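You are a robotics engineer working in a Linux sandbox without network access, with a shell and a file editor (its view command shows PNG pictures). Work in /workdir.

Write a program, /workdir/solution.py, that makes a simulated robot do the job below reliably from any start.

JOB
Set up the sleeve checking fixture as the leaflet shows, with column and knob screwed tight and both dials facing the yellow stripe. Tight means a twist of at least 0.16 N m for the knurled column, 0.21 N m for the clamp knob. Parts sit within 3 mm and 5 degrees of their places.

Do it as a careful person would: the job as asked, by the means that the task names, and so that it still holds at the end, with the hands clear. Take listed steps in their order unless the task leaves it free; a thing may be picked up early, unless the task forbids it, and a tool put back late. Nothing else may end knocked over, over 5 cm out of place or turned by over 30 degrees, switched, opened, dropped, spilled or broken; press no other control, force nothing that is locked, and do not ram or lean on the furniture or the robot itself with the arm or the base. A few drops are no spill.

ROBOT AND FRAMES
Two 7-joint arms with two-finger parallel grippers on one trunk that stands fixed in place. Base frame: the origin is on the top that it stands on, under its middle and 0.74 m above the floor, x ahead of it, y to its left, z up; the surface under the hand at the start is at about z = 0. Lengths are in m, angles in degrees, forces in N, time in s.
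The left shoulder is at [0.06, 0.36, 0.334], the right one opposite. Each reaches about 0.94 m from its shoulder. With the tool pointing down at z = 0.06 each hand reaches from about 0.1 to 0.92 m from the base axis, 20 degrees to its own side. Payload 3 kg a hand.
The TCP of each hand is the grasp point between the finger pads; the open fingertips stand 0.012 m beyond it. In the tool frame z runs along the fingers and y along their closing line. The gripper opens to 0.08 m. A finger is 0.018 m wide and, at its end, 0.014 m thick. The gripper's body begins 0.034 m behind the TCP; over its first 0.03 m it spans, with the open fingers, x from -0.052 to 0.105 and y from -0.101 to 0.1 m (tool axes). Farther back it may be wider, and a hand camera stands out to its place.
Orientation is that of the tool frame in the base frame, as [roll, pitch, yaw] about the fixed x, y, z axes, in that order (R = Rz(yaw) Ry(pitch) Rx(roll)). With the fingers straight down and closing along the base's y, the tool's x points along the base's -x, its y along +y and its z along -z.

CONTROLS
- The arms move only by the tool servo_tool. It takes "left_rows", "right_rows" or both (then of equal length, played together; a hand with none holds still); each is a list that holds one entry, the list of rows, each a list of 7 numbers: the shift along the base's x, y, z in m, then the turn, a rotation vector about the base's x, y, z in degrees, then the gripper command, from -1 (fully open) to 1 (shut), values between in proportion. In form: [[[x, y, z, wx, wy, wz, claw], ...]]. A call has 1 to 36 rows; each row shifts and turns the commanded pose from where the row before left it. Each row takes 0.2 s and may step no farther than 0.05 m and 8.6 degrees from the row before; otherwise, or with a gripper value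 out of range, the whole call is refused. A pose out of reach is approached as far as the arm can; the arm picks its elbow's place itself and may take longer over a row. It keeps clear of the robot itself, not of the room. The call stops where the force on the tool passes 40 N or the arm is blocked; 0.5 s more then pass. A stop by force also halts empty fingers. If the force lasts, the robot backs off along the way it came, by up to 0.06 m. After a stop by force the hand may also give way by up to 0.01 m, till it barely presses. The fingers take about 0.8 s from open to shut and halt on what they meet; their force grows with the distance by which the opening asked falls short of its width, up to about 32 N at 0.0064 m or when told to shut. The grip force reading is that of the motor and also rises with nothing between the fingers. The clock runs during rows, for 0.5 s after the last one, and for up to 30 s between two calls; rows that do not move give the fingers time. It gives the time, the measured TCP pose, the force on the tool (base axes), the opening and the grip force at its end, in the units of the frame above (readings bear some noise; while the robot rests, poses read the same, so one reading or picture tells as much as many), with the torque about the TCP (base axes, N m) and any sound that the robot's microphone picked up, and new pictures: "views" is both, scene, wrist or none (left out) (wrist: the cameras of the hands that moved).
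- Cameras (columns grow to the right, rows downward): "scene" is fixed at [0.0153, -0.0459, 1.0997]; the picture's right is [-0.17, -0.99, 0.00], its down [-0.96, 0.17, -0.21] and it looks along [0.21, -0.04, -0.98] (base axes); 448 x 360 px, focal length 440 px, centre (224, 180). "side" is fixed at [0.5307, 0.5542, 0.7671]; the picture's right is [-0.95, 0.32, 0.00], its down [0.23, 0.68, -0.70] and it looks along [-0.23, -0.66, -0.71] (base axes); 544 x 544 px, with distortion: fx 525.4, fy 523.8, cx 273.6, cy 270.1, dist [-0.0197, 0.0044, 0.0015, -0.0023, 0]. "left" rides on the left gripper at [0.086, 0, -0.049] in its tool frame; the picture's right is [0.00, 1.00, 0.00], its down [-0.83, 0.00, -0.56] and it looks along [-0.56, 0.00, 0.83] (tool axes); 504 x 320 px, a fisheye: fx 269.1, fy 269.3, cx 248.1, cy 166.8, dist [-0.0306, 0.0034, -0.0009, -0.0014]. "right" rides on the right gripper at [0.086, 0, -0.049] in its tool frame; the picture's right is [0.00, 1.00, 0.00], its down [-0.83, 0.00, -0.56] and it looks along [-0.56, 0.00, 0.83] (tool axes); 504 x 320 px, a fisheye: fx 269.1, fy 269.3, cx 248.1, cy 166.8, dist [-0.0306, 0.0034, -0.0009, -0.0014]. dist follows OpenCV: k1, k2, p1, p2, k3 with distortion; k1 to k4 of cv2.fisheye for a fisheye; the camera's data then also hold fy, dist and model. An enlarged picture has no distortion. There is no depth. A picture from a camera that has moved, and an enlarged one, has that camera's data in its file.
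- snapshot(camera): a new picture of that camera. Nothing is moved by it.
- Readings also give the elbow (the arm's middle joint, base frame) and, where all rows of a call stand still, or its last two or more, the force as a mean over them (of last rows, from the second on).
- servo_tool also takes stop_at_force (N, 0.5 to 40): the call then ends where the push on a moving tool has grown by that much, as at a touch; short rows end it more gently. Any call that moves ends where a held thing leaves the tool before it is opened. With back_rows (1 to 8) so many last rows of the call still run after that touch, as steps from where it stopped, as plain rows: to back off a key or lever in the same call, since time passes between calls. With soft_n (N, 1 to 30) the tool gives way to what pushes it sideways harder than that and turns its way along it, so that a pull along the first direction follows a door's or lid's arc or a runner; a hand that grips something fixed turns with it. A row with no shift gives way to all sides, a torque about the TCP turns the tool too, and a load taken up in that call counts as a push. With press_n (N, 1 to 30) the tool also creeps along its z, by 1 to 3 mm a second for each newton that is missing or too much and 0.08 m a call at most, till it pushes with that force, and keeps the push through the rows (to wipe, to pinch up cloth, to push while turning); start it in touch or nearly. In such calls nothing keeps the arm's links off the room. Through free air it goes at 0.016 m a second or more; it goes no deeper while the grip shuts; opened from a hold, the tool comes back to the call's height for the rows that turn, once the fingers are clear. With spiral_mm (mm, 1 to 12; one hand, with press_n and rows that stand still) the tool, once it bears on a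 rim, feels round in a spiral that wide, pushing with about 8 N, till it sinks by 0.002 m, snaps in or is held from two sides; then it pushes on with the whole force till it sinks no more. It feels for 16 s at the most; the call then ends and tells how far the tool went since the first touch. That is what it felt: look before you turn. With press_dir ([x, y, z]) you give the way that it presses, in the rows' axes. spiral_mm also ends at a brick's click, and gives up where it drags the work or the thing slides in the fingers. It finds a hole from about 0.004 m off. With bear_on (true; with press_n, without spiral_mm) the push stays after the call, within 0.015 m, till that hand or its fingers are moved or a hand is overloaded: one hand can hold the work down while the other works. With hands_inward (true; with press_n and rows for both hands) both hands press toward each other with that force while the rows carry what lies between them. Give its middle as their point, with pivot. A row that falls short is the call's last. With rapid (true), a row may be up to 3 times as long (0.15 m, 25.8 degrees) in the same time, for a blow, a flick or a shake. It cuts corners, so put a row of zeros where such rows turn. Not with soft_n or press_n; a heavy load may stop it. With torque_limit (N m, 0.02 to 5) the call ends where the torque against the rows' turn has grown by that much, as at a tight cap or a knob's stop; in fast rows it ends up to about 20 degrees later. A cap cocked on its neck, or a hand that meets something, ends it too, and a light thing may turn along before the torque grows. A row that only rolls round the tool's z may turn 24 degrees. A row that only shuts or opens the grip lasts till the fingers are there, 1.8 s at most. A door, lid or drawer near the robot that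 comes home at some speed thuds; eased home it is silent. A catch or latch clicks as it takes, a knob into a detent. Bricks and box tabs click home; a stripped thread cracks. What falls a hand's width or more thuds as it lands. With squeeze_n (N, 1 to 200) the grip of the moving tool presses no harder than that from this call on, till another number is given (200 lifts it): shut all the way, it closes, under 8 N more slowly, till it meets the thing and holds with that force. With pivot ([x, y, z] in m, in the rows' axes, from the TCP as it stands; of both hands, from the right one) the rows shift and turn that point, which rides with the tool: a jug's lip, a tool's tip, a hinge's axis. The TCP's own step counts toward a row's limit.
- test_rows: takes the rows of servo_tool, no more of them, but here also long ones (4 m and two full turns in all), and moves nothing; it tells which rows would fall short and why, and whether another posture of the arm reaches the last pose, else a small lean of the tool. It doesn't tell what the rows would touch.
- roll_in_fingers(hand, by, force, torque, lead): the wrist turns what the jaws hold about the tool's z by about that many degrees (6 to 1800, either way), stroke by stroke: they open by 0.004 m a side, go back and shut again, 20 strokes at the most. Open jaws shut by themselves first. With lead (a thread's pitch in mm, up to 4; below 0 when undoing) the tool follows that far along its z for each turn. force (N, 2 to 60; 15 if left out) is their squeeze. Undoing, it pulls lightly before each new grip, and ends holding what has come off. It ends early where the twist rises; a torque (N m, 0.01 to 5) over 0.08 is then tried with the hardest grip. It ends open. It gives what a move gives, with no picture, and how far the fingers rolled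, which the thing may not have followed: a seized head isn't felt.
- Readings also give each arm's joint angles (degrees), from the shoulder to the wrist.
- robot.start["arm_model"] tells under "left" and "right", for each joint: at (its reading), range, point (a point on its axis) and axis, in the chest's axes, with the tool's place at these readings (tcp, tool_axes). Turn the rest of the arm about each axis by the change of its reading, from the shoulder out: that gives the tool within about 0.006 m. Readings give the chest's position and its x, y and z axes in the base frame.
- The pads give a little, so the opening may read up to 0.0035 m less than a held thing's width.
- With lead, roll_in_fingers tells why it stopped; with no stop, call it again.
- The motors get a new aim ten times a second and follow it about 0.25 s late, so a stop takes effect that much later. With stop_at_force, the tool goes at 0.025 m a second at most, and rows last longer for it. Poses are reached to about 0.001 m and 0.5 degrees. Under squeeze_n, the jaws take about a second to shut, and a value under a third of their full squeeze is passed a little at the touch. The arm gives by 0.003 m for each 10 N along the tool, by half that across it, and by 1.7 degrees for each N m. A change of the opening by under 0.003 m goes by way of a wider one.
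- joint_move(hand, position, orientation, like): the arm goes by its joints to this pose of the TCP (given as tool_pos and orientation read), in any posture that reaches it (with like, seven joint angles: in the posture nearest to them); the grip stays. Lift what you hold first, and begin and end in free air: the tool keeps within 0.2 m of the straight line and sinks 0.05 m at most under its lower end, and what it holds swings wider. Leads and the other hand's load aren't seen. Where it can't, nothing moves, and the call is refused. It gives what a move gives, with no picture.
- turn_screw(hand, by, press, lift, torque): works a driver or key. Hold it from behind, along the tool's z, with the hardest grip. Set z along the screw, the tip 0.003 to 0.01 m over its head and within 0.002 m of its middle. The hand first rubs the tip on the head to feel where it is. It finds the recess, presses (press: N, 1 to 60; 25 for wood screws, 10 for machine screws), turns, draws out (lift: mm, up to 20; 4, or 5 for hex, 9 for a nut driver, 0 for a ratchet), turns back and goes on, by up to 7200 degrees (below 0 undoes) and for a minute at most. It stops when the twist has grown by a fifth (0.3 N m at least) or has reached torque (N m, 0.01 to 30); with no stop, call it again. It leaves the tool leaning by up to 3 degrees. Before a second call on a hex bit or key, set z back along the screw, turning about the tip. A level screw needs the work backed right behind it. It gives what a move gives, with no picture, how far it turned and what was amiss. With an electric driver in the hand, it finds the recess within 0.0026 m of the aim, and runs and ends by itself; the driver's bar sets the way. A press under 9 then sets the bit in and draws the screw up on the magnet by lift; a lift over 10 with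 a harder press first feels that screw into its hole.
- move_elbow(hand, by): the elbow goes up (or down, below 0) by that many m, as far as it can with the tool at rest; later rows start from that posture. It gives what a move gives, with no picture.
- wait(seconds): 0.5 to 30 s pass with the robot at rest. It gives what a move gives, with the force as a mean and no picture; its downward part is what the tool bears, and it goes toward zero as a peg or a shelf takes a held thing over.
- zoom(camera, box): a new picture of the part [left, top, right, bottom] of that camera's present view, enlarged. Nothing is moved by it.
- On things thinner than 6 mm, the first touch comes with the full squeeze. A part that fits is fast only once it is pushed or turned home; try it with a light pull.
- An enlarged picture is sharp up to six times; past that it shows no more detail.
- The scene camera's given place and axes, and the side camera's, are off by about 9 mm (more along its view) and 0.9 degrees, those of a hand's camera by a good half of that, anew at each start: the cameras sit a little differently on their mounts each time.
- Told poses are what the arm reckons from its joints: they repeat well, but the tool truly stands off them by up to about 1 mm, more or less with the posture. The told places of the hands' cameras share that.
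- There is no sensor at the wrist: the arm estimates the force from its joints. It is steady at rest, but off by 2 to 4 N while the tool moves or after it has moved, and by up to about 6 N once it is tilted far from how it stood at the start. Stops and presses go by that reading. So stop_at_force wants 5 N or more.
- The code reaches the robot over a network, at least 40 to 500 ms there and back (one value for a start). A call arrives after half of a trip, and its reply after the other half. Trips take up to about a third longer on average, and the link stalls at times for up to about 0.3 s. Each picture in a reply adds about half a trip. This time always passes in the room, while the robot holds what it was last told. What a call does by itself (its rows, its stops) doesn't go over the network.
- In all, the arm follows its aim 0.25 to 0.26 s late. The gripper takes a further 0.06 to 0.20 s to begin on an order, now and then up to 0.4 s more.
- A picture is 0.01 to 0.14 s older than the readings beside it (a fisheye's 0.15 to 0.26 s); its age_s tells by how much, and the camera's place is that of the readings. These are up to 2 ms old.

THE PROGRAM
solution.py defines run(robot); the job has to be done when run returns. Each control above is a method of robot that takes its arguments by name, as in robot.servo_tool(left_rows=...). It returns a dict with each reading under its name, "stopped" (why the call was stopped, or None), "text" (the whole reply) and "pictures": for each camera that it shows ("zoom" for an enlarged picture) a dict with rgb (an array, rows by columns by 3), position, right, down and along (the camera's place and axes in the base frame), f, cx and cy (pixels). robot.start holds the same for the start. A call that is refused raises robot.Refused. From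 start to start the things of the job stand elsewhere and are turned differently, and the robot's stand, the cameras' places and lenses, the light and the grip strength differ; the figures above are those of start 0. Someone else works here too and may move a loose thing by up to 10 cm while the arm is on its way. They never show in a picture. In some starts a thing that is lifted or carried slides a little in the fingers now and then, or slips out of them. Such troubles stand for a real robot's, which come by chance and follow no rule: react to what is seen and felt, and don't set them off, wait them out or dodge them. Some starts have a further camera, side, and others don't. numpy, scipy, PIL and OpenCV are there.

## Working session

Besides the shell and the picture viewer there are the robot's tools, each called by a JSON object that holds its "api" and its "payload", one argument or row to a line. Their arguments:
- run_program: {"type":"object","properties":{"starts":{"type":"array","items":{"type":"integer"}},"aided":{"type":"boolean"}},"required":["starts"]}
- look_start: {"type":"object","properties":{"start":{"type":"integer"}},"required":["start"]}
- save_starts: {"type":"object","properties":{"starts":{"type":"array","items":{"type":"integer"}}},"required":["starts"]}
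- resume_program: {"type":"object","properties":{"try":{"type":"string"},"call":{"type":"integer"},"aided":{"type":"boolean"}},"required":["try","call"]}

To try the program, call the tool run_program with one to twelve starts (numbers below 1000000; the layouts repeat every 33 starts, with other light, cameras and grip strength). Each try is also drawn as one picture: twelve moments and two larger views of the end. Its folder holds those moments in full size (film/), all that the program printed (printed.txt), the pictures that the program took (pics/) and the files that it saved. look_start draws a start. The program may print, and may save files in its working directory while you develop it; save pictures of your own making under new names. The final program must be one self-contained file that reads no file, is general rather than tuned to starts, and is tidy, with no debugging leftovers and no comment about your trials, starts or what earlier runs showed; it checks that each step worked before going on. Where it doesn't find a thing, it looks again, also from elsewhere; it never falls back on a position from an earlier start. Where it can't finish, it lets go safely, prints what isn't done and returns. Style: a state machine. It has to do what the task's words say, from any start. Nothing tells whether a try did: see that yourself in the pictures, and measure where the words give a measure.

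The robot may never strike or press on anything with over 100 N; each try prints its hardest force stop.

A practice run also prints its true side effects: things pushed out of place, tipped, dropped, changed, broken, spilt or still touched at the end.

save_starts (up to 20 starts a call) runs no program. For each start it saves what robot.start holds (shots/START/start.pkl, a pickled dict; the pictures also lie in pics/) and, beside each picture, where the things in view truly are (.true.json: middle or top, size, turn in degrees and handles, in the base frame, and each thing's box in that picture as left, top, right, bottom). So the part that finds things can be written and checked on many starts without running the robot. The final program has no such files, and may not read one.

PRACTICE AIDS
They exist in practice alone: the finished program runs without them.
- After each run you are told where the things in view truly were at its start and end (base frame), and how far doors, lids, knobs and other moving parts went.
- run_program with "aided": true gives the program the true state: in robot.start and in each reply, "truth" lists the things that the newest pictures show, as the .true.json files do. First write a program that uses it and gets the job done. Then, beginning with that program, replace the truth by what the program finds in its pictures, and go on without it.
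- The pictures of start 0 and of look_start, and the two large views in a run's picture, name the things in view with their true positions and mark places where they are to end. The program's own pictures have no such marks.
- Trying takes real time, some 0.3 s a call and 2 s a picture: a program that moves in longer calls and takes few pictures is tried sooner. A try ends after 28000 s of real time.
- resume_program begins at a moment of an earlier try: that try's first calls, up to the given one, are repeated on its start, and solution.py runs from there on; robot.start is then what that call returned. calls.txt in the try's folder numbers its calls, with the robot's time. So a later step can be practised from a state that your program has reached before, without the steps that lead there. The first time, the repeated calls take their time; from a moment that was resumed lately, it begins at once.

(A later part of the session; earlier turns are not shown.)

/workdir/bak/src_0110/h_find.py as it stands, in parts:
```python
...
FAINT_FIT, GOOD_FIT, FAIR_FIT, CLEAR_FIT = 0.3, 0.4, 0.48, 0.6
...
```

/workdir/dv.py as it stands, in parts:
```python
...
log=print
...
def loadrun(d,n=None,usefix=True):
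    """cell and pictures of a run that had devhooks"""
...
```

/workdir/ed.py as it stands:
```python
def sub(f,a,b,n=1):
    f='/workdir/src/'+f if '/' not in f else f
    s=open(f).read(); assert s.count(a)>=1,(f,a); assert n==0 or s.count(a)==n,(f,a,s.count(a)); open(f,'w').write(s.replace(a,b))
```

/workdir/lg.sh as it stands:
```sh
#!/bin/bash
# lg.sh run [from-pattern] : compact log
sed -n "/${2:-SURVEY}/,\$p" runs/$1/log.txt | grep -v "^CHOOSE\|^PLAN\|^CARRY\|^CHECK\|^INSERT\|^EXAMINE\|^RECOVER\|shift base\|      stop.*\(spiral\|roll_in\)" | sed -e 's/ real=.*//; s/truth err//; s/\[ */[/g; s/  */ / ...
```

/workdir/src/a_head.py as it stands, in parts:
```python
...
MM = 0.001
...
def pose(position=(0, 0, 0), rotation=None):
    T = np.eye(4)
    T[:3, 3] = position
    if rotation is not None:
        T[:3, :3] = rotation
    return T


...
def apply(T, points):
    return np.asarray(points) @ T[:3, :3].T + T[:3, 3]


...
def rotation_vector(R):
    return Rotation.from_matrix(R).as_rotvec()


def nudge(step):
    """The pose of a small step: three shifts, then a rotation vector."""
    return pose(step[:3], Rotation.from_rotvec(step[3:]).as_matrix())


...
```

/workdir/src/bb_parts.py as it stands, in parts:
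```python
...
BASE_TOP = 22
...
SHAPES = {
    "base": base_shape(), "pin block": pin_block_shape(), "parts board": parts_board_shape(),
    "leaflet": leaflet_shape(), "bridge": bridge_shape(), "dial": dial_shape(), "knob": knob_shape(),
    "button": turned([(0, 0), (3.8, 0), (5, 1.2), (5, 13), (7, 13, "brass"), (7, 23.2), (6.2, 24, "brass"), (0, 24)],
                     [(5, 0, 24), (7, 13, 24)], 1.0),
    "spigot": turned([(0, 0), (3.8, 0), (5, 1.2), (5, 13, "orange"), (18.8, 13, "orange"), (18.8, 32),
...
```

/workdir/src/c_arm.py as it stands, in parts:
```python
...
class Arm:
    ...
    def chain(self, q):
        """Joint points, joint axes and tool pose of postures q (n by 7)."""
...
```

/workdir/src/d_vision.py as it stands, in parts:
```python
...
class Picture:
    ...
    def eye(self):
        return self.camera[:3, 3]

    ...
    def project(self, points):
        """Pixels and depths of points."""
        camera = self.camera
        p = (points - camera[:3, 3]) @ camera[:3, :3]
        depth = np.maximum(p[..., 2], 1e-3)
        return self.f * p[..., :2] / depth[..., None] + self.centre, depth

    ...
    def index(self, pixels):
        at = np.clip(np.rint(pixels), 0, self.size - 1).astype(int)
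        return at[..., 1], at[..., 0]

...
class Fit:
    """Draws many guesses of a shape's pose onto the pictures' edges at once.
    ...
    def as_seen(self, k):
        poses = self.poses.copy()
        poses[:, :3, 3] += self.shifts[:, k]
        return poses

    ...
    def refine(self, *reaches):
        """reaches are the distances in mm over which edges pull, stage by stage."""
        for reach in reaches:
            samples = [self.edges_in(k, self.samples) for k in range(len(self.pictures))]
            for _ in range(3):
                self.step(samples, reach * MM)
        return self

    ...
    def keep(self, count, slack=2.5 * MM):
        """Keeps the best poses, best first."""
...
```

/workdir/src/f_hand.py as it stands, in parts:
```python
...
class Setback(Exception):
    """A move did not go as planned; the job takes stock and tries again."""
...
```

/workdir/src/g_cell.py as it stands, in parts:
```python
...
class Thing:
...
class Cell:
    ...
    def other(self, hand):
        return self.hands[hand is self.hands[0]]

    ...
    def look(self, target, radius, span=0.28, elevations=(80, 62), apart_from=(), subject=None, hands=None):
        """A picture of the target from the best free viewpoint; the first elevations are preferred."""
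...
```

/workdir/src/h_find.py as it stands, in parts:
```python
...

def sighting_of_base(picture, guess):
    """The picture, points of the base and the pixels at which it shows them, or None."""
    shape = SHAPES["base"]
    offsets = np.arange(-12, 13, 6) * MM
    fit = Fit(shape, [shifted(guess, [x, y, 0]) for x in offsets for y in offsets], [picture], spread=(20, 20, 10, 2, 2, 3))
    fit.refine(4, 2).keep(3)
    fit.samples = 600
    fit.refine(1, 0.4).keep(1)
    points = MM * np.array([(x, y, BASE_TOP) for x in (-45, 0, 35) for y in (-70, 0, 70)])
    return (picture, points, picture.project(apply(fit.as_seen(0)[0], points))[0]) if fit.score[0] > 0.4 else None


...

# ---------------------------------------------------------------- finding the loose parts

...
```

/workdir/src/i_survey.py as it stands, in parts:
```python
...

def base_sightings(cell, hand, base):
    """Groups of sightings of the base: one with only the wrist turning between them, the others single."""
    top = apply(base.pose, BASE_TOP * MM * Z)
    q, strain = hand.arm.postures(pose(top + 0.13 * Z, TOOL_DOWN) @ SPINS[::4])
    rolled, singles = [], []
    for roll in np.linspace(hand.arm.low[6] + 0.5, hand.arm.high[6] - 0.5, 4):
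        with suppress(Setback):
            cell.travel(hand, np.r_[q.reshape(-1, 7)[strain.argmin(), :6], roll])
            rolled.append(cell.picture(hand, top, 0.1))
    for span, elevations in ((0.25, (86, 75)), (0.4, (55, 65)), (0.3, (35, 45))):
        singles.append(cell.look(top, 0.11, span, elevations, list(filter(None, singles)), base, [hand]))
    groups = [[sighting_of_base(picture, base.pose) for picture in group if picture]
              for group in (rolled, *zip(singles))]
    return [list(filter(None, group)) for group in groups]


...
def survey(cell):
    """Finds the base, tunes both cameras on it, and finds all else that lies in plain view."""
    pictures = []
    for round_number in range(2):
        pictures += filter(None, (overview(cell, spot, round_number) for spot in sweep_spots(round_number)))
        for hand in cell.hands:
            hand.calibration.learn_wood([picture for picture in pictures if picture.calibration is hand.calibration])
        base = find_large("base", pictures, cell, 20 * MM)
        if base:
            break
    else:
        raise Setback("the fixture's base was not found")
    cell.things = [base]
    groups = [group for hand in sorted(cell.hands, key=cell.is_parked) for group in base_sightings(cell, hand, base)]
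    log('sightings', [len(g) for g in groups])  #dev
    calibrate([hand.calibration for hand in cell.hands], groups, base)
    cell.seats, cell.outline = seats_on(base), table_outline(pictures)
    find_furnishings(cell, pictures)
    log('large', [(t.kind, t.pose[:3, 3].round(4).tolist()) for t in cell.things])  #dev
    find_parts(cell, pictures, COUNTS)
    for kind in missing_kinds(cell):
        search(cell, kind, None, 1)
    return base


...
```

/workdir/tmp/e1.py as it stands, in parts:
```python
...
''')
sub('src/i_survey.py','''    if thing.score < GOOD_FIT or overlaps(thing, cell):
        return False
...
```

```bash
cd /workdir; export PYTHONPATH=.:$PYTHONPATH OMP_NUM_THREADS=1 OPENBLAS_NUM_THREADS=1; cat > tmp/e2.py <<'E'
from ed import sub
import re
s=open('src/h_find.py').read()
a=s.index('def sighting_of_base'); b=s.index('# ---------------------------------------------------------------- finding the loose parts')
new='''BASE_MARKS = MM * np.array([(x, y, BASE_TOP) for x in (-45, 0, 35) for y in (-70, 0, 70)])


def sighting_of_base(picture, guess, reach):
    """How well a picture shows the base within this reach of a guess, and the pixels of its marks if so."""
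    ticks = (np.arange(-most, most + 1, step) for most, step in zip(reach, (6, 6, 8)))
    guesses = [guess @ pose(MM * np.array(offset)) for offset in itertools.product(*ticks)]
    fit = Fit(SHAPES["base"], guesses, [picture], spread=(20, 20, 10, 0.7, 0.7, 2), samples=100)
    fit.refine(4, 2).keep(10)
    fit.samples = 600
    fit.refine(2, 1, 0.4).keep(1)
    return fit.score[0], picture.project(apply(fit.as_seen(0)[0], BASE_MARKS))[0]


def adjust(calibrations, groups, sightings, base):
    """Finds how the cameras sit and where the base stands, so that the sightings agree; returns their misfits."""
    start = base.pose.copy()
    own_end = 3 + 9 * len(calibrations)
    likely = np.r_[np.full(3, 0.1), np.tile(np.repeat([0.008, 0.012, 0.0005], 3), len(calibrations)),
                   np.tile(np.repeat([0.0005, 0.0015], 3), len(groups))]
    misses = {}

    def misfits(values):
        base.pose = start @ nudge(np.r_[values[:2], 0, 0, 0, values[2]])
        for calibration, own in zip(calibrations, values[3:own_end].reshape(-1, 9)):
            calibration.mount_fix, calibration.offset = nudge(own[:6]), own[6:]
        for group, error in zip(groups, values[own_end:].reshape(-1, 6)):
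            for picture in filter(sightings.__contains__, group):
                found, depth = picture.project(apply(base.pose @ nudge(error), BASE_MARKS))
                misses[picture] = ((found - sightings[picture]) * depth[:, None] / picture.f).ravel()
        return np.concatenate([values / likely, *(miss / (0.3 * MM) for miss in misses.values())])

    best = least_squares(misfits, 0 * likely, loss="soft_l1", f_scale=2, x_scale=likely).x
    misfits(best)
    log('calibrated', len(sightings), np.round([np.abs(m).mean() * 1e3 for m in misses.values()], 2), (best[3:own_end] * 1e3).round(1).tolist(), np.abs(best[own_end:].reshape(-1, 6)[:, :3] * 1e3).max(axis=1).round(1))  #dev
    return {picture: np.abs(miss).mean() for picture, miss in misses.items()}


def calibrate(calibrations, groups, base):
    """Tunes the cameras on pictures of the base; those of a group share one posture and the arm's error there.

    Returns whether enough of them agree in the end.
    """
    pictures = list(itertools.chain(*groups))
    for reach in ((18, 36, 16), (6, 6, 0), (0, 0, 0)):
        found = {picture: sighting_of_base(picture, base.pose, reach) for picture in pictures}
        log('scores', np.round([v[0] for v in found.values()], 2))  #dev
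        best = {id(picture.calibration): max(found[other][0] for other in pictures
                                             if other.calibration is picture.calibration) for picture in pictures}
        sightings = {picture: pixels for picture, (score, pixels) in found.items()
                     if score > max(GOOD_FIT, 0.8 * best[id(picture.calibration)])}
        misses = adjust(calibrations, groups, sightings, base)
    return all(sum(picture.calibration is calibration and miss < 0.4 * MM for picture, miss in misses.items()) >= 4
               for calibration in calibrations)


'''
open('src/h_find.py','w').write(s[:a]+new+s[b:])
E
python3 tmp/e2.py; cat > tmp/c2.py <<'E'
from dv import *
import dv
verbose=sys.argv[1]=='v'
if not verbose: dv.log=lambda *a: dv.LAST.append(a)
dv.LAST=[]
for d in sys.argv[2:]:
    L=pickle.load(open(d+'/piclog.pkl','rb'))
    n0=next(i for i,l in enumerate(L) if l['things'])
    n1=next(i for i,l in enumerate(L) if np.abs(l['fix']-np.eye(4)).max()>0)
    c,pics=loadrun(d,list(range(n0,n1)),usefix=False)
    base=Thing('base',L[n0]['things'][0][1].copy()); first=base.pose[:2,3].copy()
    groups=[]
    for name in dict.fromkeys(p.hand for p in pics):
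        own=[p for p in pics if p.hand==name]; groups+=[own[:-3]]+[[p] for p in own[-3:]]
    t=time.process_time(); ok=calibrate([h.calibration for h in c.hands],groups,base)
    old=L[n1]['things'][0][1]
    print(d[5:],ok,'first',first.round(4),'old',old[:2,3].round(4),'new',base.pose[:2,3].round(4),'yaw',np.degrees(rotation_vector(base.pose[:3,:3]))[2].round(2),f'{time.process_time()-t:.0f}s', *([] if verbose else ['n',dv.LAST[-1][1],'miss',dv.LAST[-1][2].max(),'minscore',dv.LAST[-2][1].min(), dv.LAST[0][1].min()]),flush=True)
E
python3 tmp/c2.py v runs/040_start136 runs/040_start153 > tmp/c2a.txt & python3 tmp/c2.py v runs/040_start144 runs/040_start159 > tmp/c2b.txt; wait; cat tmp/c2a.txt tmp/c2b.txt
```

```text
scores [0.79 0.81 0.8  0.81 0.83 0.77 0.8  0.77 0.74 0.79 0.76 0.78 0.72 0.81]
calibrated 14 [0.06 0.08 0.13 0.09 0.03 0.06 0.05 0.06 0.05 0.07 0.04 0.05 0.08 0.05] [4.6, -3.7, 4.6, 2.5, 6.4, -11.0, 0.6, 0.1, 0.0, 3.9, -1.7, -3.1, -0.2, -3.1, 3.7, -0.6, -0.1, 0.1] [0.3 0.3 0.4 0.4 0.2 0.3 0.3 0.2]
scores [0.79 0.81 0.8  0.8  0.83 0.77 0.8  0.76 0.75 0.79 0.77 0.77 0.72 0.81]
calibrated 14 [0.06 0.08 0.13 0.09 0.03 0.05 0.04 0.1  0.06 0.06 0.05 0.03 0.08 0.03] [4.5, -3.4, 4.5, 3.6, 7.0, -10.8, 0.5, 0.1, 0.0, 3.9, -1.8, -3.1, -0.3, -3.2, 3.8, -0.5, -0.1, 0.1] [0.3 0.3 0.4 0.4 0.4 0.3 0.3 0.2]
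scores [0.79 0.81 0.8  0.8  0.83 0.77 0.8  0.76 0.75 0.79 0.76 0.77 0.72 0.81]
calibrated 14 [0.06 0.07 0.13 0.09 0.03 0.05 0.04 0.12 0.07 0.08 0.04 0.03 0.08 0.04] [4.5, -3.2, 4.5, 4.3, 7.1, -10.8, 0.5, 0.1, 0.0, 3.9, -1.8, -3.1, -0.3, -3.2, 3.7, -0.5, -0.1, 0.1] [0.3 0.3 0.4 0.3 0.5 0.3 0.4 0.2]
040_start136 True first [ 0.3438 -0.1515] old [ 0.3381 -0.1387] new [ 0.3398 -0.1296] yaw 0.23 7s
scores [0.5  0.52 0.54 0.53 0.55 0.53 0.56 0.65 0.7  0.82 0.77 0.79 0.8  0.81]
calibrated 13 [2.05 0.4  0.19 0.28 0.03 0.03 0.04 0.19 0.22 0.16 0.02 0.06 0.07] [-1.7, 2.8, 5.6, -2.8, -5.3, 7.6, 0.3, -1.0, -0.1, 5.7, 7.1, -16.4, 0.7, 7.3, -10.6, -0.3, 1.0, 0.1] [0.5 0.3 0.3 0.2 0.1 0.3 0.2 0.3]
scores [0.71 0.72 0.77 0.74 0.75 0.75 0.77 0.65 0.69 0.82 0.77 0.79 0.79 0.81]
calibrated 13 [0.18 0.1  0.1  0.16 0.02 0.04 0.06 0.19 0.23 0.16 0.01 0.06 0.06] [-1.6, 2.6, 5.6, -3.5, -5.8, 9.2, 0.3, -1.0, -0.1, 6.0, 6.5, -16.3, -1.6, 7.2, -8.2, -0.3, 1.0, 0.2] [0.2 0.3 0.1 0.5 0.2 0.1 0.3 0.3]
scores [0.71 0.72 0.77 0.74 0.75 0.75 0.76 0.65 0.69 0.82 0.77 0.79 0.79 0.81]
calibrated 13 [0.18 0.1  0.11 0.17 0.02 0.03 0.06 0.19 0.23 0.16 0.01 0.05 0.06] [-1.7, 2.6, 5.7, -3.7, -5.7, 9.5, 0.3, -1.0, -0.1, 5.9, 6.3, -16.3, -2.3, 7.5, -7.8, -0.3, 1.0, 0.2] [0.2 0.2 0.2 0.6 0.2 0.1 0.3 0.3]
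040_start153 True first [0.3429 0.0718] old [0.34   0.0703] new [0.3395 0.0701] yaw -0.17 6s
scores [0.67 0.6  0.68 0.69 0.72 0.72 0.76 0.71 0.75 0.74 0.73 0.76 0.71 0.77]
calibrated 13 [0.11 0.09 0.06 0.03 0.03 0.05 0.1  0.13 0.09 0.11 0.03 0.06 0.05] [0.9, 7.0, -5.1, -7.3, -3.5, 5.5, -0.7, -0.3, 0.0, 3.8, 9.2, -6.0, 2.7, -2.6, -0.7, 0.7, 0.3, 0.1] [0.1 0.2 0.5 0.2 0.2 0.1 0.3 0.2]
scores [0.71 0.65 0.74 0.73 0.74 0.74 0.82 0.74 0.76 0.77 0.76 0.77 0.76 0.85]
calibrated 13 [0.13 0.08 0.05 0.01 0.05 0.05 0.1  0.13 0.1  0.12 0.02 0.03 0.04] [0.9, 6.6, -5.0, -8.7, -3.4, 5.2, -0.7, -0.3, 0.0, 4.1, 9.4, -6.1, 3.3, -3.6, -1.7, 0.7, 0.3, 0.1] [0.1 0.2 0.4 0.3 0.2 0.1 0.2 0.2]
scores [0.71 0.65 0.74 0.73 0.74 0.74 0.82 0.74 0.76 0.77 0.76 0.77 0.76 0.85]
calibrated 13 [0.14 0.07 0.05 0.01 0.05 0.05 0.1  0.13 0.09 0.12 0.02 0.03 0.03] [1.0, 6.4, -5.0, -9.1, -3.5, 4.7, -0.7, -0.3, 0.1, 4.2, 9.5, -6.1, 3.5, -4.0, -2.3, 0.7, 0.3, 0.1] [0.1 0.2 0.4 0.3 0.2 0.1 0.2 0.2]
040_start144 True first [ 0.3477 -0.0745] old [ 0.3396 -0.0798] new [ 0.3396 -0.0802] yaw 0.01 8s
scores [0.76 0.73 0.76 0.77 0.72 0.73 0.78 0.74 0.71 0.8  0.72 0.78 0.78 0.78]
calibrated 14 [0.13 0.09 0.1  0.09 0.03 0.04 0.05 0.18 0.19 0.11 0.15 0.03 0.02 0.06] [1.6, -0.5, 2.5, 5.5, -3.6, 4.1, -0.4, -0.5, 0.3, -1.0, -0.0, -9.6, 1.2, 4.2, 5.6, 0.4, 0.5, -0.1] [0.1 0.1 0.2 0.4 0.3 0.3 0.3 0.2]
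scores [0.78 0.75 0.76 0.79 0.77 0.75 0.79 0.74 0.71 0.79 0.71 0.77 0.78 0.79]
calibrated 14 [0.12 0.08 0.04 0.07 0.01 0.03 0.05 0.17 0.19 0.1  0.13 0.03 0.01 0.06] [1.7, -0.1, 2.4, 6.9, -3.9, 4.6, -0.4, -0.5, 0.2, -1.5, 0.2, -9.7, 2.0, 6.1, 7.2, 0.4, 0.5, -0.0] [0.1 0.1 0.1 0.4 0.2 0.3 0.1 0.2]
scores [0.78 0.75 0.76 0.8  0.77 0.75 0.79 0.74 0.72 0.79 0.71 0.77 0.78 0.79]
calibrated 14 [0.11 0.08 0.04 0.07 0.01 0.03 0.05 0.17 0.2  0.1  0.13 0.03 0.02 0.05] [1.7, 0.0, 2.3, 7.2, -3.9, 4.9, -0.4, -0.5, 0.2, -1.7, 0.2, -9.7, 2.3, 6.8, 7.8, 0.4, 0.5, -0.0] [0.1 0.1 0.1 0.4 0.2 0.4 0.1 0.2]
040_start159 True first [0.3397 0.0188] old [0.3401 0.0204] new [0.3399 0.0205] yaw 0.06 6s
```

```bash
cd /workdir; export PYTHONPATH=.:$PYTHONPATH OMP_NUM_THREADS=1 OPENBLAS_NUM_THREADS=1; cat > tmp/e3.py <<'E'
from ed import sub
s=open('src/h_find.py').read()
a=s.index('    pictures = list(itertools.chain(*groups))'); b=s.index('        misses = adjust(')
new='''    for reach, share in (((18, 36, 24), 0.85), ((6, 6, 0), 0.7), ((0, 0, 0), 0.7)):
        sightings = {}
        for calibration in calibrations:
            found = {picture: sighting_of_base(picture, base.pose, reach)
                     for picture in itertools.chain(*groups) if picture.calibration is calibration}
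            log('scores', np.round([v[0] for v in found.values()], 2))  #dev
            least = max([GOOD_FIT, *(share * score for score, _ in found.values())])
            sightings.update({picture: pixels for picture, (score, pixels) in found.items() if score > least})
'''
open('src/h_find.py','w').write(s[:a]+new+s[b:])
sub('src/i_survey.py','''def base_sightings(cell, hand, base):
    """Groups of sightings of the base: one with only the wrist turning between them, the others single."""''','''def views_of_base(cell, hand, base):
    """Groups of pictures of the base: one with only the wrist turning between them, the others single."""''')
sub('src/i_survey.py','''        singles.append(cell.look(top, 0.11, span, elevations, list(filter(None, singles)), base, [hand]))
    groups = [[sighting_of_base(picture, base.pose) for picture in group if picture]
              for group in (rolled, *zip(singles))]
    return [list(filter(None, group)) for group in groups]
''','''        singles += filter(None, [cell.look(top, 0.11, span, elevations, singles, base, [hand])])
    return [rolled, *zip(singles)]
''')
sub('src/i_survey.py','''for group in base_sightings(cell, hand, base)]
    log('sightings', [len(g) for g in groups])  #dev
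    calibrate([hand.calibration for hand in cell.hands], groups, base)
''','''for group in views_of_base(cell, hand, base)]
    if not calibrate([hand.calibration for hand in cell.hands], groups, base):
        raise Setback("the cameras' views of the base do not agree")
''')
E
python3 tmp/e3.py; sed -i "s/dv.LAST\[-2\]\[1\].min(), dv.LAST\[0\]\[1\].min()/min(dv.LAST[-2][1].min(),dv.LAST[-3][1].min())/" tmp/c2.py
D=$(ls -d runs/03[1-5]_start* runs/040_start*); echo $D | wc -w; A=$(echo $D | tr ' ' '\n' | awk 'NR%2==0'); B=$(echo $D | tr ' ' '\n' | awk 'NR%2==1'); timeout 560 python3 tmp/c2.py q $A > tmp/c2a.txt 2>&1 & timeout 560 python3 tmp/c2.py q $B > tmp/c2b.txt 2>&1; wait; cat tmp/c2a.txt tmp/c2b.txt | sed 's/first.*old/old/' | sort | cut -c1-150
```

```text
44
                  ~~~~^^^^^^^^^^^^^^^^^^^^^^
                  ~~~~^^^^^^^^^^^^^^^^^^^^^^
    L=pickle.load(open(d+'/piclog.pkl','rb'))
    L=pickle.load(open(d+'/piclog.pkl','rb'))
  File "/workdir/tmp/c2.py", line 7, in <module>
  File "/workdir/tmp/c2.py", line 7, in <module>
031_start0 True old [ 0.3399 -0.0795] new [ 0.3399 -0.0795] yaw 0.08 9s n 14 miss 0.2 minscore 0.7
031_start12 True old [ 0.3398 -0.0796] new [ 0.3403 -0.0797] yaw 0.04 10s n 14 miss 0.29 minscore 0.68
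031_start14 True old [0.3398 0.0699] new [0.3397 0.0699] yaw 0.01 9s n 14 miss 0.33 minscore 0.71
031_start17 True old [ 0.3402 -0.1304] new [ 0.3402 -0.1302] yaw -0.01 9s n 14 miss 0.15 minscore 0.73
031_start28 True old [0.3394 0.0696] new [0.3394 0.0696] yaw 0.08 7s n 14 miss 0.22 minscore 0.65
031_start4 True old [ 0.3398 -0.1295] new [ 0.3398 -0.1295] yaw 0.05 9s n 14 miss 0.21 minscore 0.69
031_start7 True old [0.3391 0.1701] new [0.3392 0.1699] yaw 0.08 8s n 14 miss 0.08 minscore 0.73
031_start9 True old [0.3397 0.0702] new [0.3397 0.0701] yaw 0.1 8s n 14 miss 0.3 minscore 0.62
FileNotFoundError: [Errno 2] No such file or directory: 'runs/032_start4/piclog.pkl'
FileNotFoundError: [Errno 2] No such file or directory: 'runs/033_start4/piclog.pkl'
Traceback (most recent call last):
Traceback (most recent call last):
```

```bash
cd /workdir; ./lg.sh 040_start159 "TAKE sleeve" 200 | head -60; echo ------; ./lg.sh 040_start153 "TAKE button" 170 | head -50
```

```text
TAKE sleeve t=860
 plan left tilt 0 cost 0.0 open 8.0 to_seat True pad [0. 0. 18.] leave [0.3401 0.0204 0.051 ]
 shift sleeve [0.3 -0.3 -0.2] 0.58 105
 closed 55.8 [-2.7 0.2 2.9]
 hold sleeve [-0.2 0.3 -0.8] [-0.1 -0.1 0. ] 0.53 106 55.8 tilt 0.2 
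 hold sleeve [0.1 0.1 0.1] [-0.1 0.1 0. ] 0.56 107 55.8 tilt 0.1 
 shift spigot [0.6 -0.1 -0. ] 0.59 107
 down 0.0 drop 0.0 True [0.2 -0.1] [-0.9 0.3 -1.7]
 beside 0.8 0.2
 seated sleeve [0.3 -0.2 -0.6] 0.2 0.63 [1.] [108] 
 examine bridge 0.8 [0.218 -0.305 0.013] -> [0.2184 -0.3055 0.0129] tilt 5 [109, 110] [109, 110] False 
TAKE bridge t=909
 plan left tilt -36 cost 13.6 open 8.0 to_seat True pad [12.1 -0. 17.5] leave [0.3401 0.0199 0.1013]
 shift bridge [-0.3 -0.5 0.5] 0.75 111
 closed 27.7 [0.6 -0.4 -1.1]
 hold bridge [-1.5 -0. 0.8] [-0. 5. 0.] 0.45 112 27.7 tilt 5.6 
 stop 937.7 servo_tool {'stop_at_force': 14, 'sum': [0.2, 0.7, -28.0, 0.5, 0.0, 0.2], 'n': 1, 'claw': 1.0} stopped in row 1 (left hand): the force on the tool changed by as much as was asked; the comm
 !! INSERT the left hand was held up: stopped in row 1 (left hand): the force on the tool changed by as much as was asked; the commanded pose now lies on the row
GIVE_UP bridge t=939
END 818
------
TAKE button t=1958
 plan right tilt 0 cost 3.3 open 8.0 to_seat True pad [0. 0. 26.5] leave [0.312 0.0702 0.0355]
 shift button [-0.1 0.3 -0.2] 0.34 307
 closed 18.3 [1.2 0.2 1.2]
 missed [-0.3 0.1 0.4]
 examine button 0.5 [0.139 0.133 0.012] -> [0.1403 0.132 0.0156] tilt 45 [308, 309, 310, 311] [308, 311] False 
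TAKE button t=2014
 plan right tilt 0 cost 1.2 open 8.0 to_seat True pad [0. 0. 26.5] leave [0.312 0.0702 0.0355]
 shift button [-0.6 -1.1 0.3] 0.14 312
 examine button 0.46 [0.14 0.132 0.016] -> [0.1387 0.131 0.0133] tilt 46 [313, 314, 315, 316] [313, 314] False 
TAKE button t=2068
 plan right tilt 0 cost 2.0 open 8.0 to_seat True pad [0. 0. 26.5] leave [0.312 0.0702 0.0355]
 shift button [-0.4 -0.3 0.1] 0.21 317
 examine button 0.45 [0.139 0.131 0.013] -> [0.1378 0.1307 0.0125] tilt 45 [318, 319, 320, 321] [318, 320] False 
TAKE button t=2126
 plan left tilt 0 cost 4.1 open 8.0 to_seat True pad [0. 0. 26.5] leave [0.312 0.0702 0.0355]
 shift button [-0.5 1. -0. ] 0.22 322
 examine button 0.45 [0.138 0.131 0.012] -> [0.1388 0.1309 0.0135] tilt 46 [323, 324, 325, 326] [323, 325] False 
TAKE button t=2184
 plan left tilt 0 cost 3.5 open 8.0 to_seat True pad [0. 0. 26.5] leave [0.312 0.0702 0.0355]
 shift button [0.5 -1.9 -0.3] 0.16 327
 examine button 0.45 [0.139 0.131 0.014] -> [0.1382 0.1308 0.0125] tilt 45 [328, 329, 330, 331] [328, 330] False 
TAKE button t=2241
 plan right tilt 0 cost 7.9 open 8.0 to_seat True pad [0. 0. 26.5] leave [0.312 0.0702 0.0355]
 shift button [-0.4 -0.6 0.1] 0.23 332
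 examine button 0.45 [0.138 0.131 0.013] -> [0.1384 0.1307 0.013 ] tilt 45 [333, 334, 335, 336] [333, 335] False 
TAKE button t=2299
 plan right tilt 0 cost 7.9 open 8.0 to_seat True pad [0. 0. 26.5] leave [0.312 0.0702 0.0355]
 shift button [-0.1 -0.2 -0. ] 0.21 337
SEARCH button t=2324
 candidate button 0.71 [0.371 0.241 0.005] 
 examine button 0.77 [0.371 0.241 0.005] -> [0.3739 0.2407 0.0062] tilt 1 [339, 340] [339, 340] False 
 candidate button 0.67 [0.451 0.112 0.005] 
 examine button 0.78 [0.451 0.112 0.005] -> [0.456 0.1109 0.0065] tilt 1 [341, 342] [341, 342] False 
 candidate bush 0.32 [0.449 0.113 0.009] 
 examine bush 0.14 [0.449 0.113 0.009] -> [0.4488 0.1088 0.0147] tilt 96 [343, 344] [343, 344] False 
 candidate button 0.65 [0.373 0.243 0.005] 
 examine button 0.76 [0.373 0.243 0.005] -> [0.3738 0.2404 0.0063] tilt 1 [346, 347] [346, 347] False 
 candidate button 0.72 [0.451 0.111 0.012] 
 examine button 0.79 [0.451 0.111 0.012] -> [0.4561 0.111 0.0059] tilt 1 [349, 350] [349, 350] False 
 candidate button 0.65 [0.37 0.241 0.008] 
 examine button 0.76 [0.37 0.241 0.008] -> [0.374 0.2408 0.0061] tilt 1 [351, 352] [351, 352] False 
 candidate bush 0.32 [0.371 0.25 0. ] 
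 examine bush 0.11 [0.371 0.25 0. ] -> [0.3722 0.2407 0.0109] tilt 57 [353, 354] [353, 354] False 
 candidate column 0.31 [0.376 0.283 0.045] 
 examine column 0.09 [0.376 0.283 0.045] -> [0.3504 0.2772 0.0279] tilt 87 [356, 357] [356, 357] False 
 candidate spigot 0.7 [0.224 0.105 0.012] 
 examine spigot 0.82 [0.224 0.105 0.012] -> [0.2272 0.1062 0.0116] tilt 1 [359, 360] [359, 360] False 
 candidate button 0.69 [0.251 0.055 0.004] 
 examine button 0.76 [0.251 0.055 0.004] -> [0.2536 0.0557 0.0066] tilt 1 [361, 362] [361, 362] False 
```

```bash
cd /workdir; sed -n '/^BASE_MARKS/,/^# ------/p' src/h_find.py
```

```text
BASE_MARKS = MM * np.array([(x, y, BASE_TOP) for x in (-45, 0, 35) for y in (-70, 0, 70)])


def sighting_of_base(picture, guess, reach):
    """How well a picture shows the base within this reach of a guess, and the pixels of its marks if so."""
    ticks = (np.arange(-most, most + 1, step) for most, step in zip(reach, (6, 6, 8)))
    guesses = [guess @ pose(MM * np.array(offset)) for offset in itertools.product(*ticks)]
    fit = Fit(SHAPES["base"], guesses, [picture], spread=(20, 20, 10, 0.7, 0.7, 2), samples=100)
    fit.refine(4, 2).keep(10)
    fit.samples = 600
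    fit.refine(2, 1, 0.4).keep(1)
    return fit.score[0], picture.project(apply(fit.as_seen(0)[0], BASE_MARKS))[0]


def adjust(calibrations, groups, sightings, base):
    """Finds how the cameras sit and where the base stands, so that the sightings agree; returns their misfits."""
    start = base.pose.copy()
    own_end = 3 + 9 * len(calibrations)
    likely = np.r_[np.full(3, 0.1), np.tile(np.repeat([0.008, 0.012, 0.0005], 3), len(calibrations)),
                   np.tile(np.repeat([0.0005, 0.0015], 3), len(groups))]
    misses = {}

    def misfits(values):
        base.pose = start @ nudge(np.r_[values[:2], 0, 0, 0, values[2]])
        for calibration, own in zip(calibrations, values[3:own_end].reshape(-1, 9)):
            calibration.mount_fix, calibration.offset = nudge(own[:6]), own[6:]
        for group, error in zip(groups, values[own_end:].reshape(-1, 6)):
            for picture in filter(sightings.__contains__, group):
                found, depth = picture.project(apply(base.pose @ nudge(error), BASE_MARKS))
                misses[picture] = ((found - sightings[picture]) * depth[:, None] / picture.f).ravel()
        return np.concatenate([values / likely, *(miss / (0.3 * MM) for miss in misses.values())])

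    best = least_squares(misfits, 0 * likely, loss="soft_l1", f_scale=2, x_scale=likely).x
    misfits(best)
    log('calibrated', len(sightings), np.round([np.abs(m).mean() * 1e3 for m in misses.values()], 2), (best[3:own_end] * 1e3).round(1).tolist(), np.abs(best[own_end:].reshape(-1, 6)[:, :3] * 1e3).max(axis=1).round(1))  #dev
    return {picture: np.abs(miss).mean() for picture, miss in misses.items()}


def calibrate(calibrations, groups, base):
    """Tunes the cameras on pictures of the base; those of a group share one posture and the arm's error there.

    Returns whether enough of them agree in the end.
    """
    for reach, share in (((18, 36, 24), 0.85), ((6, 6, 0), 0.7), ((0, 0, 0), 0.7)):
        sightings = {}
        for calibration in calibrations:
            found = {picture: sighting_of_base(picture, base.pose, reach)
                     for picture in itertools.chain(*groups) if picture.calibration is calibration}
            log('scores', np.round([v[0] for v in found.values()], 2))  #dev
            least = max([GOOD_FIT, *(share * score for score, _ in found.values())])
            sightings.update({picture: pixels for picture, (score, pixels) in found.items() if score > least})
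        misses = adjust(calibrations, groups, sightings, base)
    return all(sum(picture.calibration is calibration and miss < 0.4 * MM for picture, miss in misses.items()) >= 4
               for calibration in calibrations)


# ---------------------------------------------------------------- finding the loose parts
```

```bash
cd /workdir; export PYTHONPATH=.:$PYTHONPATH OMP_NUM_THREADS=1 OPENBLAS_NUM_THREADS=1; D=$(ls -d runs/03[45]_start* runs/040_start*); A=$(echo $D | tr ' ' '\n' | awk 'NR%2==0'); B=$(echo $D | tr ' ' '\n' | awk 'NR%2==1'); timeout 560 python3 tmp/c2.py q $A > tmp/c2a.txt 2>&1 & timeout 560 python3 tmp/c2.py q $B > tmp/c2b.txt 2>&1; wait; cat tmp/c2a.txt tmp/c2b.txt | sed 's/first.*old/old/' | sort | cut -c1-150
```

```text
034_start14 True old [0.3398 0.0698] new [0.3398 0.0698] yaw 0.03 8s n 14 miss 0.31 minscore 0.71
034_start17 True old [ 0.3401 -0.1305] new [ 0.3403 -0.1303] yaw 0.02 8s n 14 miss 0.12 minscore 0.72
034_start28 True old [0.3395 0.0695] new [0.3394 0.0695] yaw 0.05 7s n 14 miss 0.28 minscore 0.7
034_start34 True old [0.3399 0.17  ] new [0.3399 0.17  ] yaw -0.03 7s n 14 miss 0.09 minscore 0.7
034_start35 True old [ 0.2901 -0.0799] new [ 0.29   -0.0799] yaw -0.1 7s n 14 miss 0.23 minscore 0.66
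034_start36 True old [0.3392 0.1699] new [0.3395 0.1698] yaw 0.12 8s n 14 miss 0.31 minscore 0.65
034_start38 True old [0.3392 0.1706] new [0.3392 0.1706] yaw 0.08 7s n 14 miss 0.12 minscore 0.7
034_start41 True old [0.339 0.02 ] new [0.3392 0.0201] yaw 0.09 7s n 14 miss 0.2 minscore 0.73
034_start43 True old [ 0.3402 -0.0302] new [ 0.3402 -0.0302] yaw -0.06 8s n 14 miss 0.12 minscore 0.65
034_start9 True old [0.3397 0.0701] new [0.3397 0.0701] yaw 0.06 7s n 14 miss 0.22 minscore 0.64
035_start77 True old [ 0.3394 -0.0297] new [ 0.3394 -0.0297] yaw 0.07 8s n 14 miss 0.32 minscore 0.66
035_start79 True old [0.339  0.0706] new [0.3394 0.0708] yaw 0.04 8s n 14 miss 0.11 minscore 0.72
035_start81 True old [0.3396 0.0706] new [0.3397 0.0706] yaw 0.06 7s n 14 miss 0.12 minscore 0.71
035_start84 True old [0.3394 0.0701] new [0.34   0.0704] yaw -0.01 7s n 14 miss 0.22 minscore 0.63
035_start86 True old [0.34  0.069] new [0.34   0.0689] yaw 0.05 7s n 14 miss 0.29 minscore 0.68
035_start88 True old [0.2896 0.0699] new [0.2897 0.0697] yaw 0.16 7s n 14 miss 0.4 minscore 0.61
035_start89 True old [0.3392 0.0696] new [0.3392 0.0695] yaw 0.11 7s n 14 miss 0.25 minscore 0.66
035_start90 True old [ 0.3386 -0.0305] new [ 0.3393 -0.0301] yaw 0.08 7s n 14 miss 0.36 minscore 0.63
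035_start92 True old [ 0.2895 -0.1297] new [ 0.2895 -0.1297] yaw 0.08 8s n 14 miss 0.15 minscore 0.7
035_start96 True old [0.3385 0.0706] new [0.3386 0.0707] yaw 0.04 7s n 14 miss 0.34 minscore 0.65
035_start97 True old [ 0.3398 -0.13  ] new [ 0.3398 -0.1301] yaw 0.12 8s n 14 miss 0.36 minscore 0.69
035_start98 True old [ 0.3396 -0.0306] new [ 0.3395 -0.0306] yaw 0.03 9s n 14 miss 0.25 minscore 0.66
040_start132 True old [ 0.3399 -0.0794] new [ 0.3398 -0.0794] yaw 0.08 7s n 14 miss 0.38 minscore 0.66
040_start136 True old [ 0.3381 -0.1387] new [ 0.3398 -0.1296] yaw 0.23 7s n 14 miss 0.13 minscore 0.72
040_start138 True old [0.3398 0.0706] new [0.34   0.0706] yaw 0.14 7s n 14 miss 0.26 minscore 0.6
040_start139 True old [0.3395 0.17  ] new [0.3394 0.17  ] yaw -0.0 7s n 14 miss 0.13 minscore 0.7
040_start144 True old [ 0.3396 -0.0798] new [ 0.3396 -0.0802] yaw 0.01 7s n 14 miss 0.15 minscore 0.65
040_start148 True old [0.3396 0.171 ] new [0.3395 0.1709] yaw -0.04 7s n 14 miss 0.14 minscore 0.71
040_start151 True old [ 0.3396 -0.0302] new [ 0.3396 -0.0302] yaw -0.07 7s n 14 miss 0.16 minscore 0.73
040_start153 True old [0.34   0.0703] new [0.3395 0.0701] yaw -0.15 7s n 14 miss 0.24 minscore 0.64
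040_start157 True old [0.34   0.1704] new [0.34   0.1704] yaw 0.04 7s n 14 miss 0.09 minscore 0.73
040_start159 True old [0.3401 0.0204] new [0.3399 0.0205] yaw 0.06 7s n 14 miss 0.2 minscore 0.71
040_start161 True old [0.3401 0.0199] new [0.3401 0.0199] yaw 0.04 7s n 14 miss 0.18 minscore 0.72
040_start164 True old [ 0.3395 -0.0298] new [ 0.3396 -0.0298] yaw 0.14 7s n 14 miss 0.43 minscore 0.66
```

```bash
cd /workdir; tail -12 runs/040_start159/trace.txt | cut -c1-330
```

```text
934.7 left wait {'seconds': 0.5} -> [0.3401, 0.0186, 0.1661] [179.9, 35.4, -89.7] F [-3.1, -3.8, 0.2] [-0.32, -0.24, -0.14] gap 0.0277 q [31.4, 15.4, 27.1, 125.5, -24.7, 74.7, -196.3] 
936.1 left servo_tool {'sum': [-0.2, -2.1, 0.0, 5.6, -0.1, -0.2], 'n': 1, 'claw': 1.0} -> [0.3397, 0.0158, 0.1653] [-179.9, 40.5, -90.0] F [-4.0, -6.7, -3.0] [-0.51, -0.05, -0.09] gap 0.0277 q [33.3, 18.9, 26.8, 121.6, -26.8, 80.7, -194.5] 
937.7 left servo_tool {'stop_at_force': 14, 'sum': [0.2, 0.7, -28.0, 0.5, 0.0, 0.2], 'n': 1, 'claw': 1.0} -> [0.3408, 0.0125, 0.1527] [-179.8, 40.9, -90.1] F [-1.7, -3.9, -0.5] [-0.31, -0.24, -0.2] gap 0.0277 q [33.7, 21.2, 26.7, 120.7, -27.9, 80.4, -193.4] stopped in row 1 (left hand): the force on the tool changed by as much a
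938.9 left servo_tool {'sum': [0.0, 0.0, 45.0, 0.0, 0.0, 0.0], 'n': 3, 'claw': 1.0} -> [0.3408, 0.0137, 0.1969] [180.0, 41.3, -90.2] F [-2.9, 0.1, -2.7] [-0.13, -0.22, -0.35] gap 0.0277 q [33.0, 16.4, 27.8, 119.9, -25.5, 85.1, -196.4] 
944.3 left servo_tool {'stop_at_force': 8, 'sum': [0.0, 0.0, -197.4, 0.0, 0.0, 0.0], 'n': 7, 'claw': 1.0} -> [0.3401, 0.011, 0.1496] [-179.8, 41.0, -90.2] F [-1.7, -3.8, -1.4] [-0.19, -0.1, -0.31] gap 0.0277 q [33.4, 21.8, 27.2, 120.5, -28.3, 80.4, -193.0] stopped in row 3 (left hand): the force on the tool changed by as much as
945.3 left servo_tool {'sum': [0.0, 0.0, 0.0, 0.0, 0.0, 0.0], 'n': 1, 'claw': 0.15} -> [0.3401, 0.0133, 0.1487] [-179.8, 41.0, -90.2] F [-2.2, -1.0, -0.7] [-0.07, -0.09, -0.24] gap 0.0335 q [33.2, 21.6, 27.1, 120.9, -28.3, 80.1, -193.1] 
946.5 left servo_tool {'sum': [0.0, 0.0, 45.0, 0.0, 0.0, 0.0], 'n': 3, 'claw': 0.15} -> [0.3406, 0.0133, 0.1941] [-179.8, 40.9, -90.2] F [-3.3, -0.7, -1.0] [-0.06, -0.22, -0.4] gap 0.0335 q [32.3, 16.5, 28.5, 120.3, -25.8, 84.4, -196.2] 
948.2 left servo_tool {'sum': [0.0, 0.0, 165.4, 0.0, 0.0, 0.0], 'n': 6, 'claw': 0.15} -> [0.34, 0.0135, 0.3603] [-179.8, 40.8, -90.2] F [-2.3, -0.2, -1.6] [-0.06, -0.13, -0.28] gap 0.0335 q [31.0, 3.7, 30.3, 110.1, -20.7, 103.2, -206.5] 
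949.0 left servo_tool {'sum': [0.0, 0.0, 0.0, 0.0, 0.0, 0.0], 'n': 1, 'claw': 0.15} -> [0.34, 0.0134, 0.3598] [-179.8, 41.0, -90.2] F [-2.3, 0.1, -0.8] [-0.09, -0.12, -0.28] gap 0.0335 q [31.1, 3.9, 30.3, 110.1, -20.8, 103.3, -206.4] 
949.8 right servo_tool {'sum': [0.0, 0.0, 0.0, 0.0, 0.0, 0.0], 'n': 1, 'claw': 0.35} -> [0.3591, -0.4995, 0.4502] [179.8, 0.2, 155.0] F [0.4, -1.3, -0.7] [0.1, 0.11, 0.04] gap 0.0266 q [-25.4, -42.0, 0.2, 139.3, 0.3, 82.5, -0.3] 
950.6 right servo_tool {'sum': [0.0, 0.0, 0.0, 0.0, 0.0, 0.0], 'n': 1, 'claw': 0.35} -> [0.3591, -0.4995, 0.4502] [179.8, 0.2, 155.0] F [0.4, -1.3, -0.7] [0.09, 0.11, 0.02] gap 0.0266 q [-25.4, -42.0, 0.2, 139.3, 0.3, 82.5, -0.3] 
956.2 left joint_move {'position': [0.359, 0.499, 0.45], 'orientation': [-180.0, -0.0, -155.0]} -> [0.3591, 0.4997, 0.4502] [-179.8, 0.1, -154.9] F [-0.4, -0.3, 1.4] [0.07, 0.11, -0.16] gap 0.0335 q [-25.7, -41.9, 0.4, 139.3, 0.5, 82.5, -0.4] 
```

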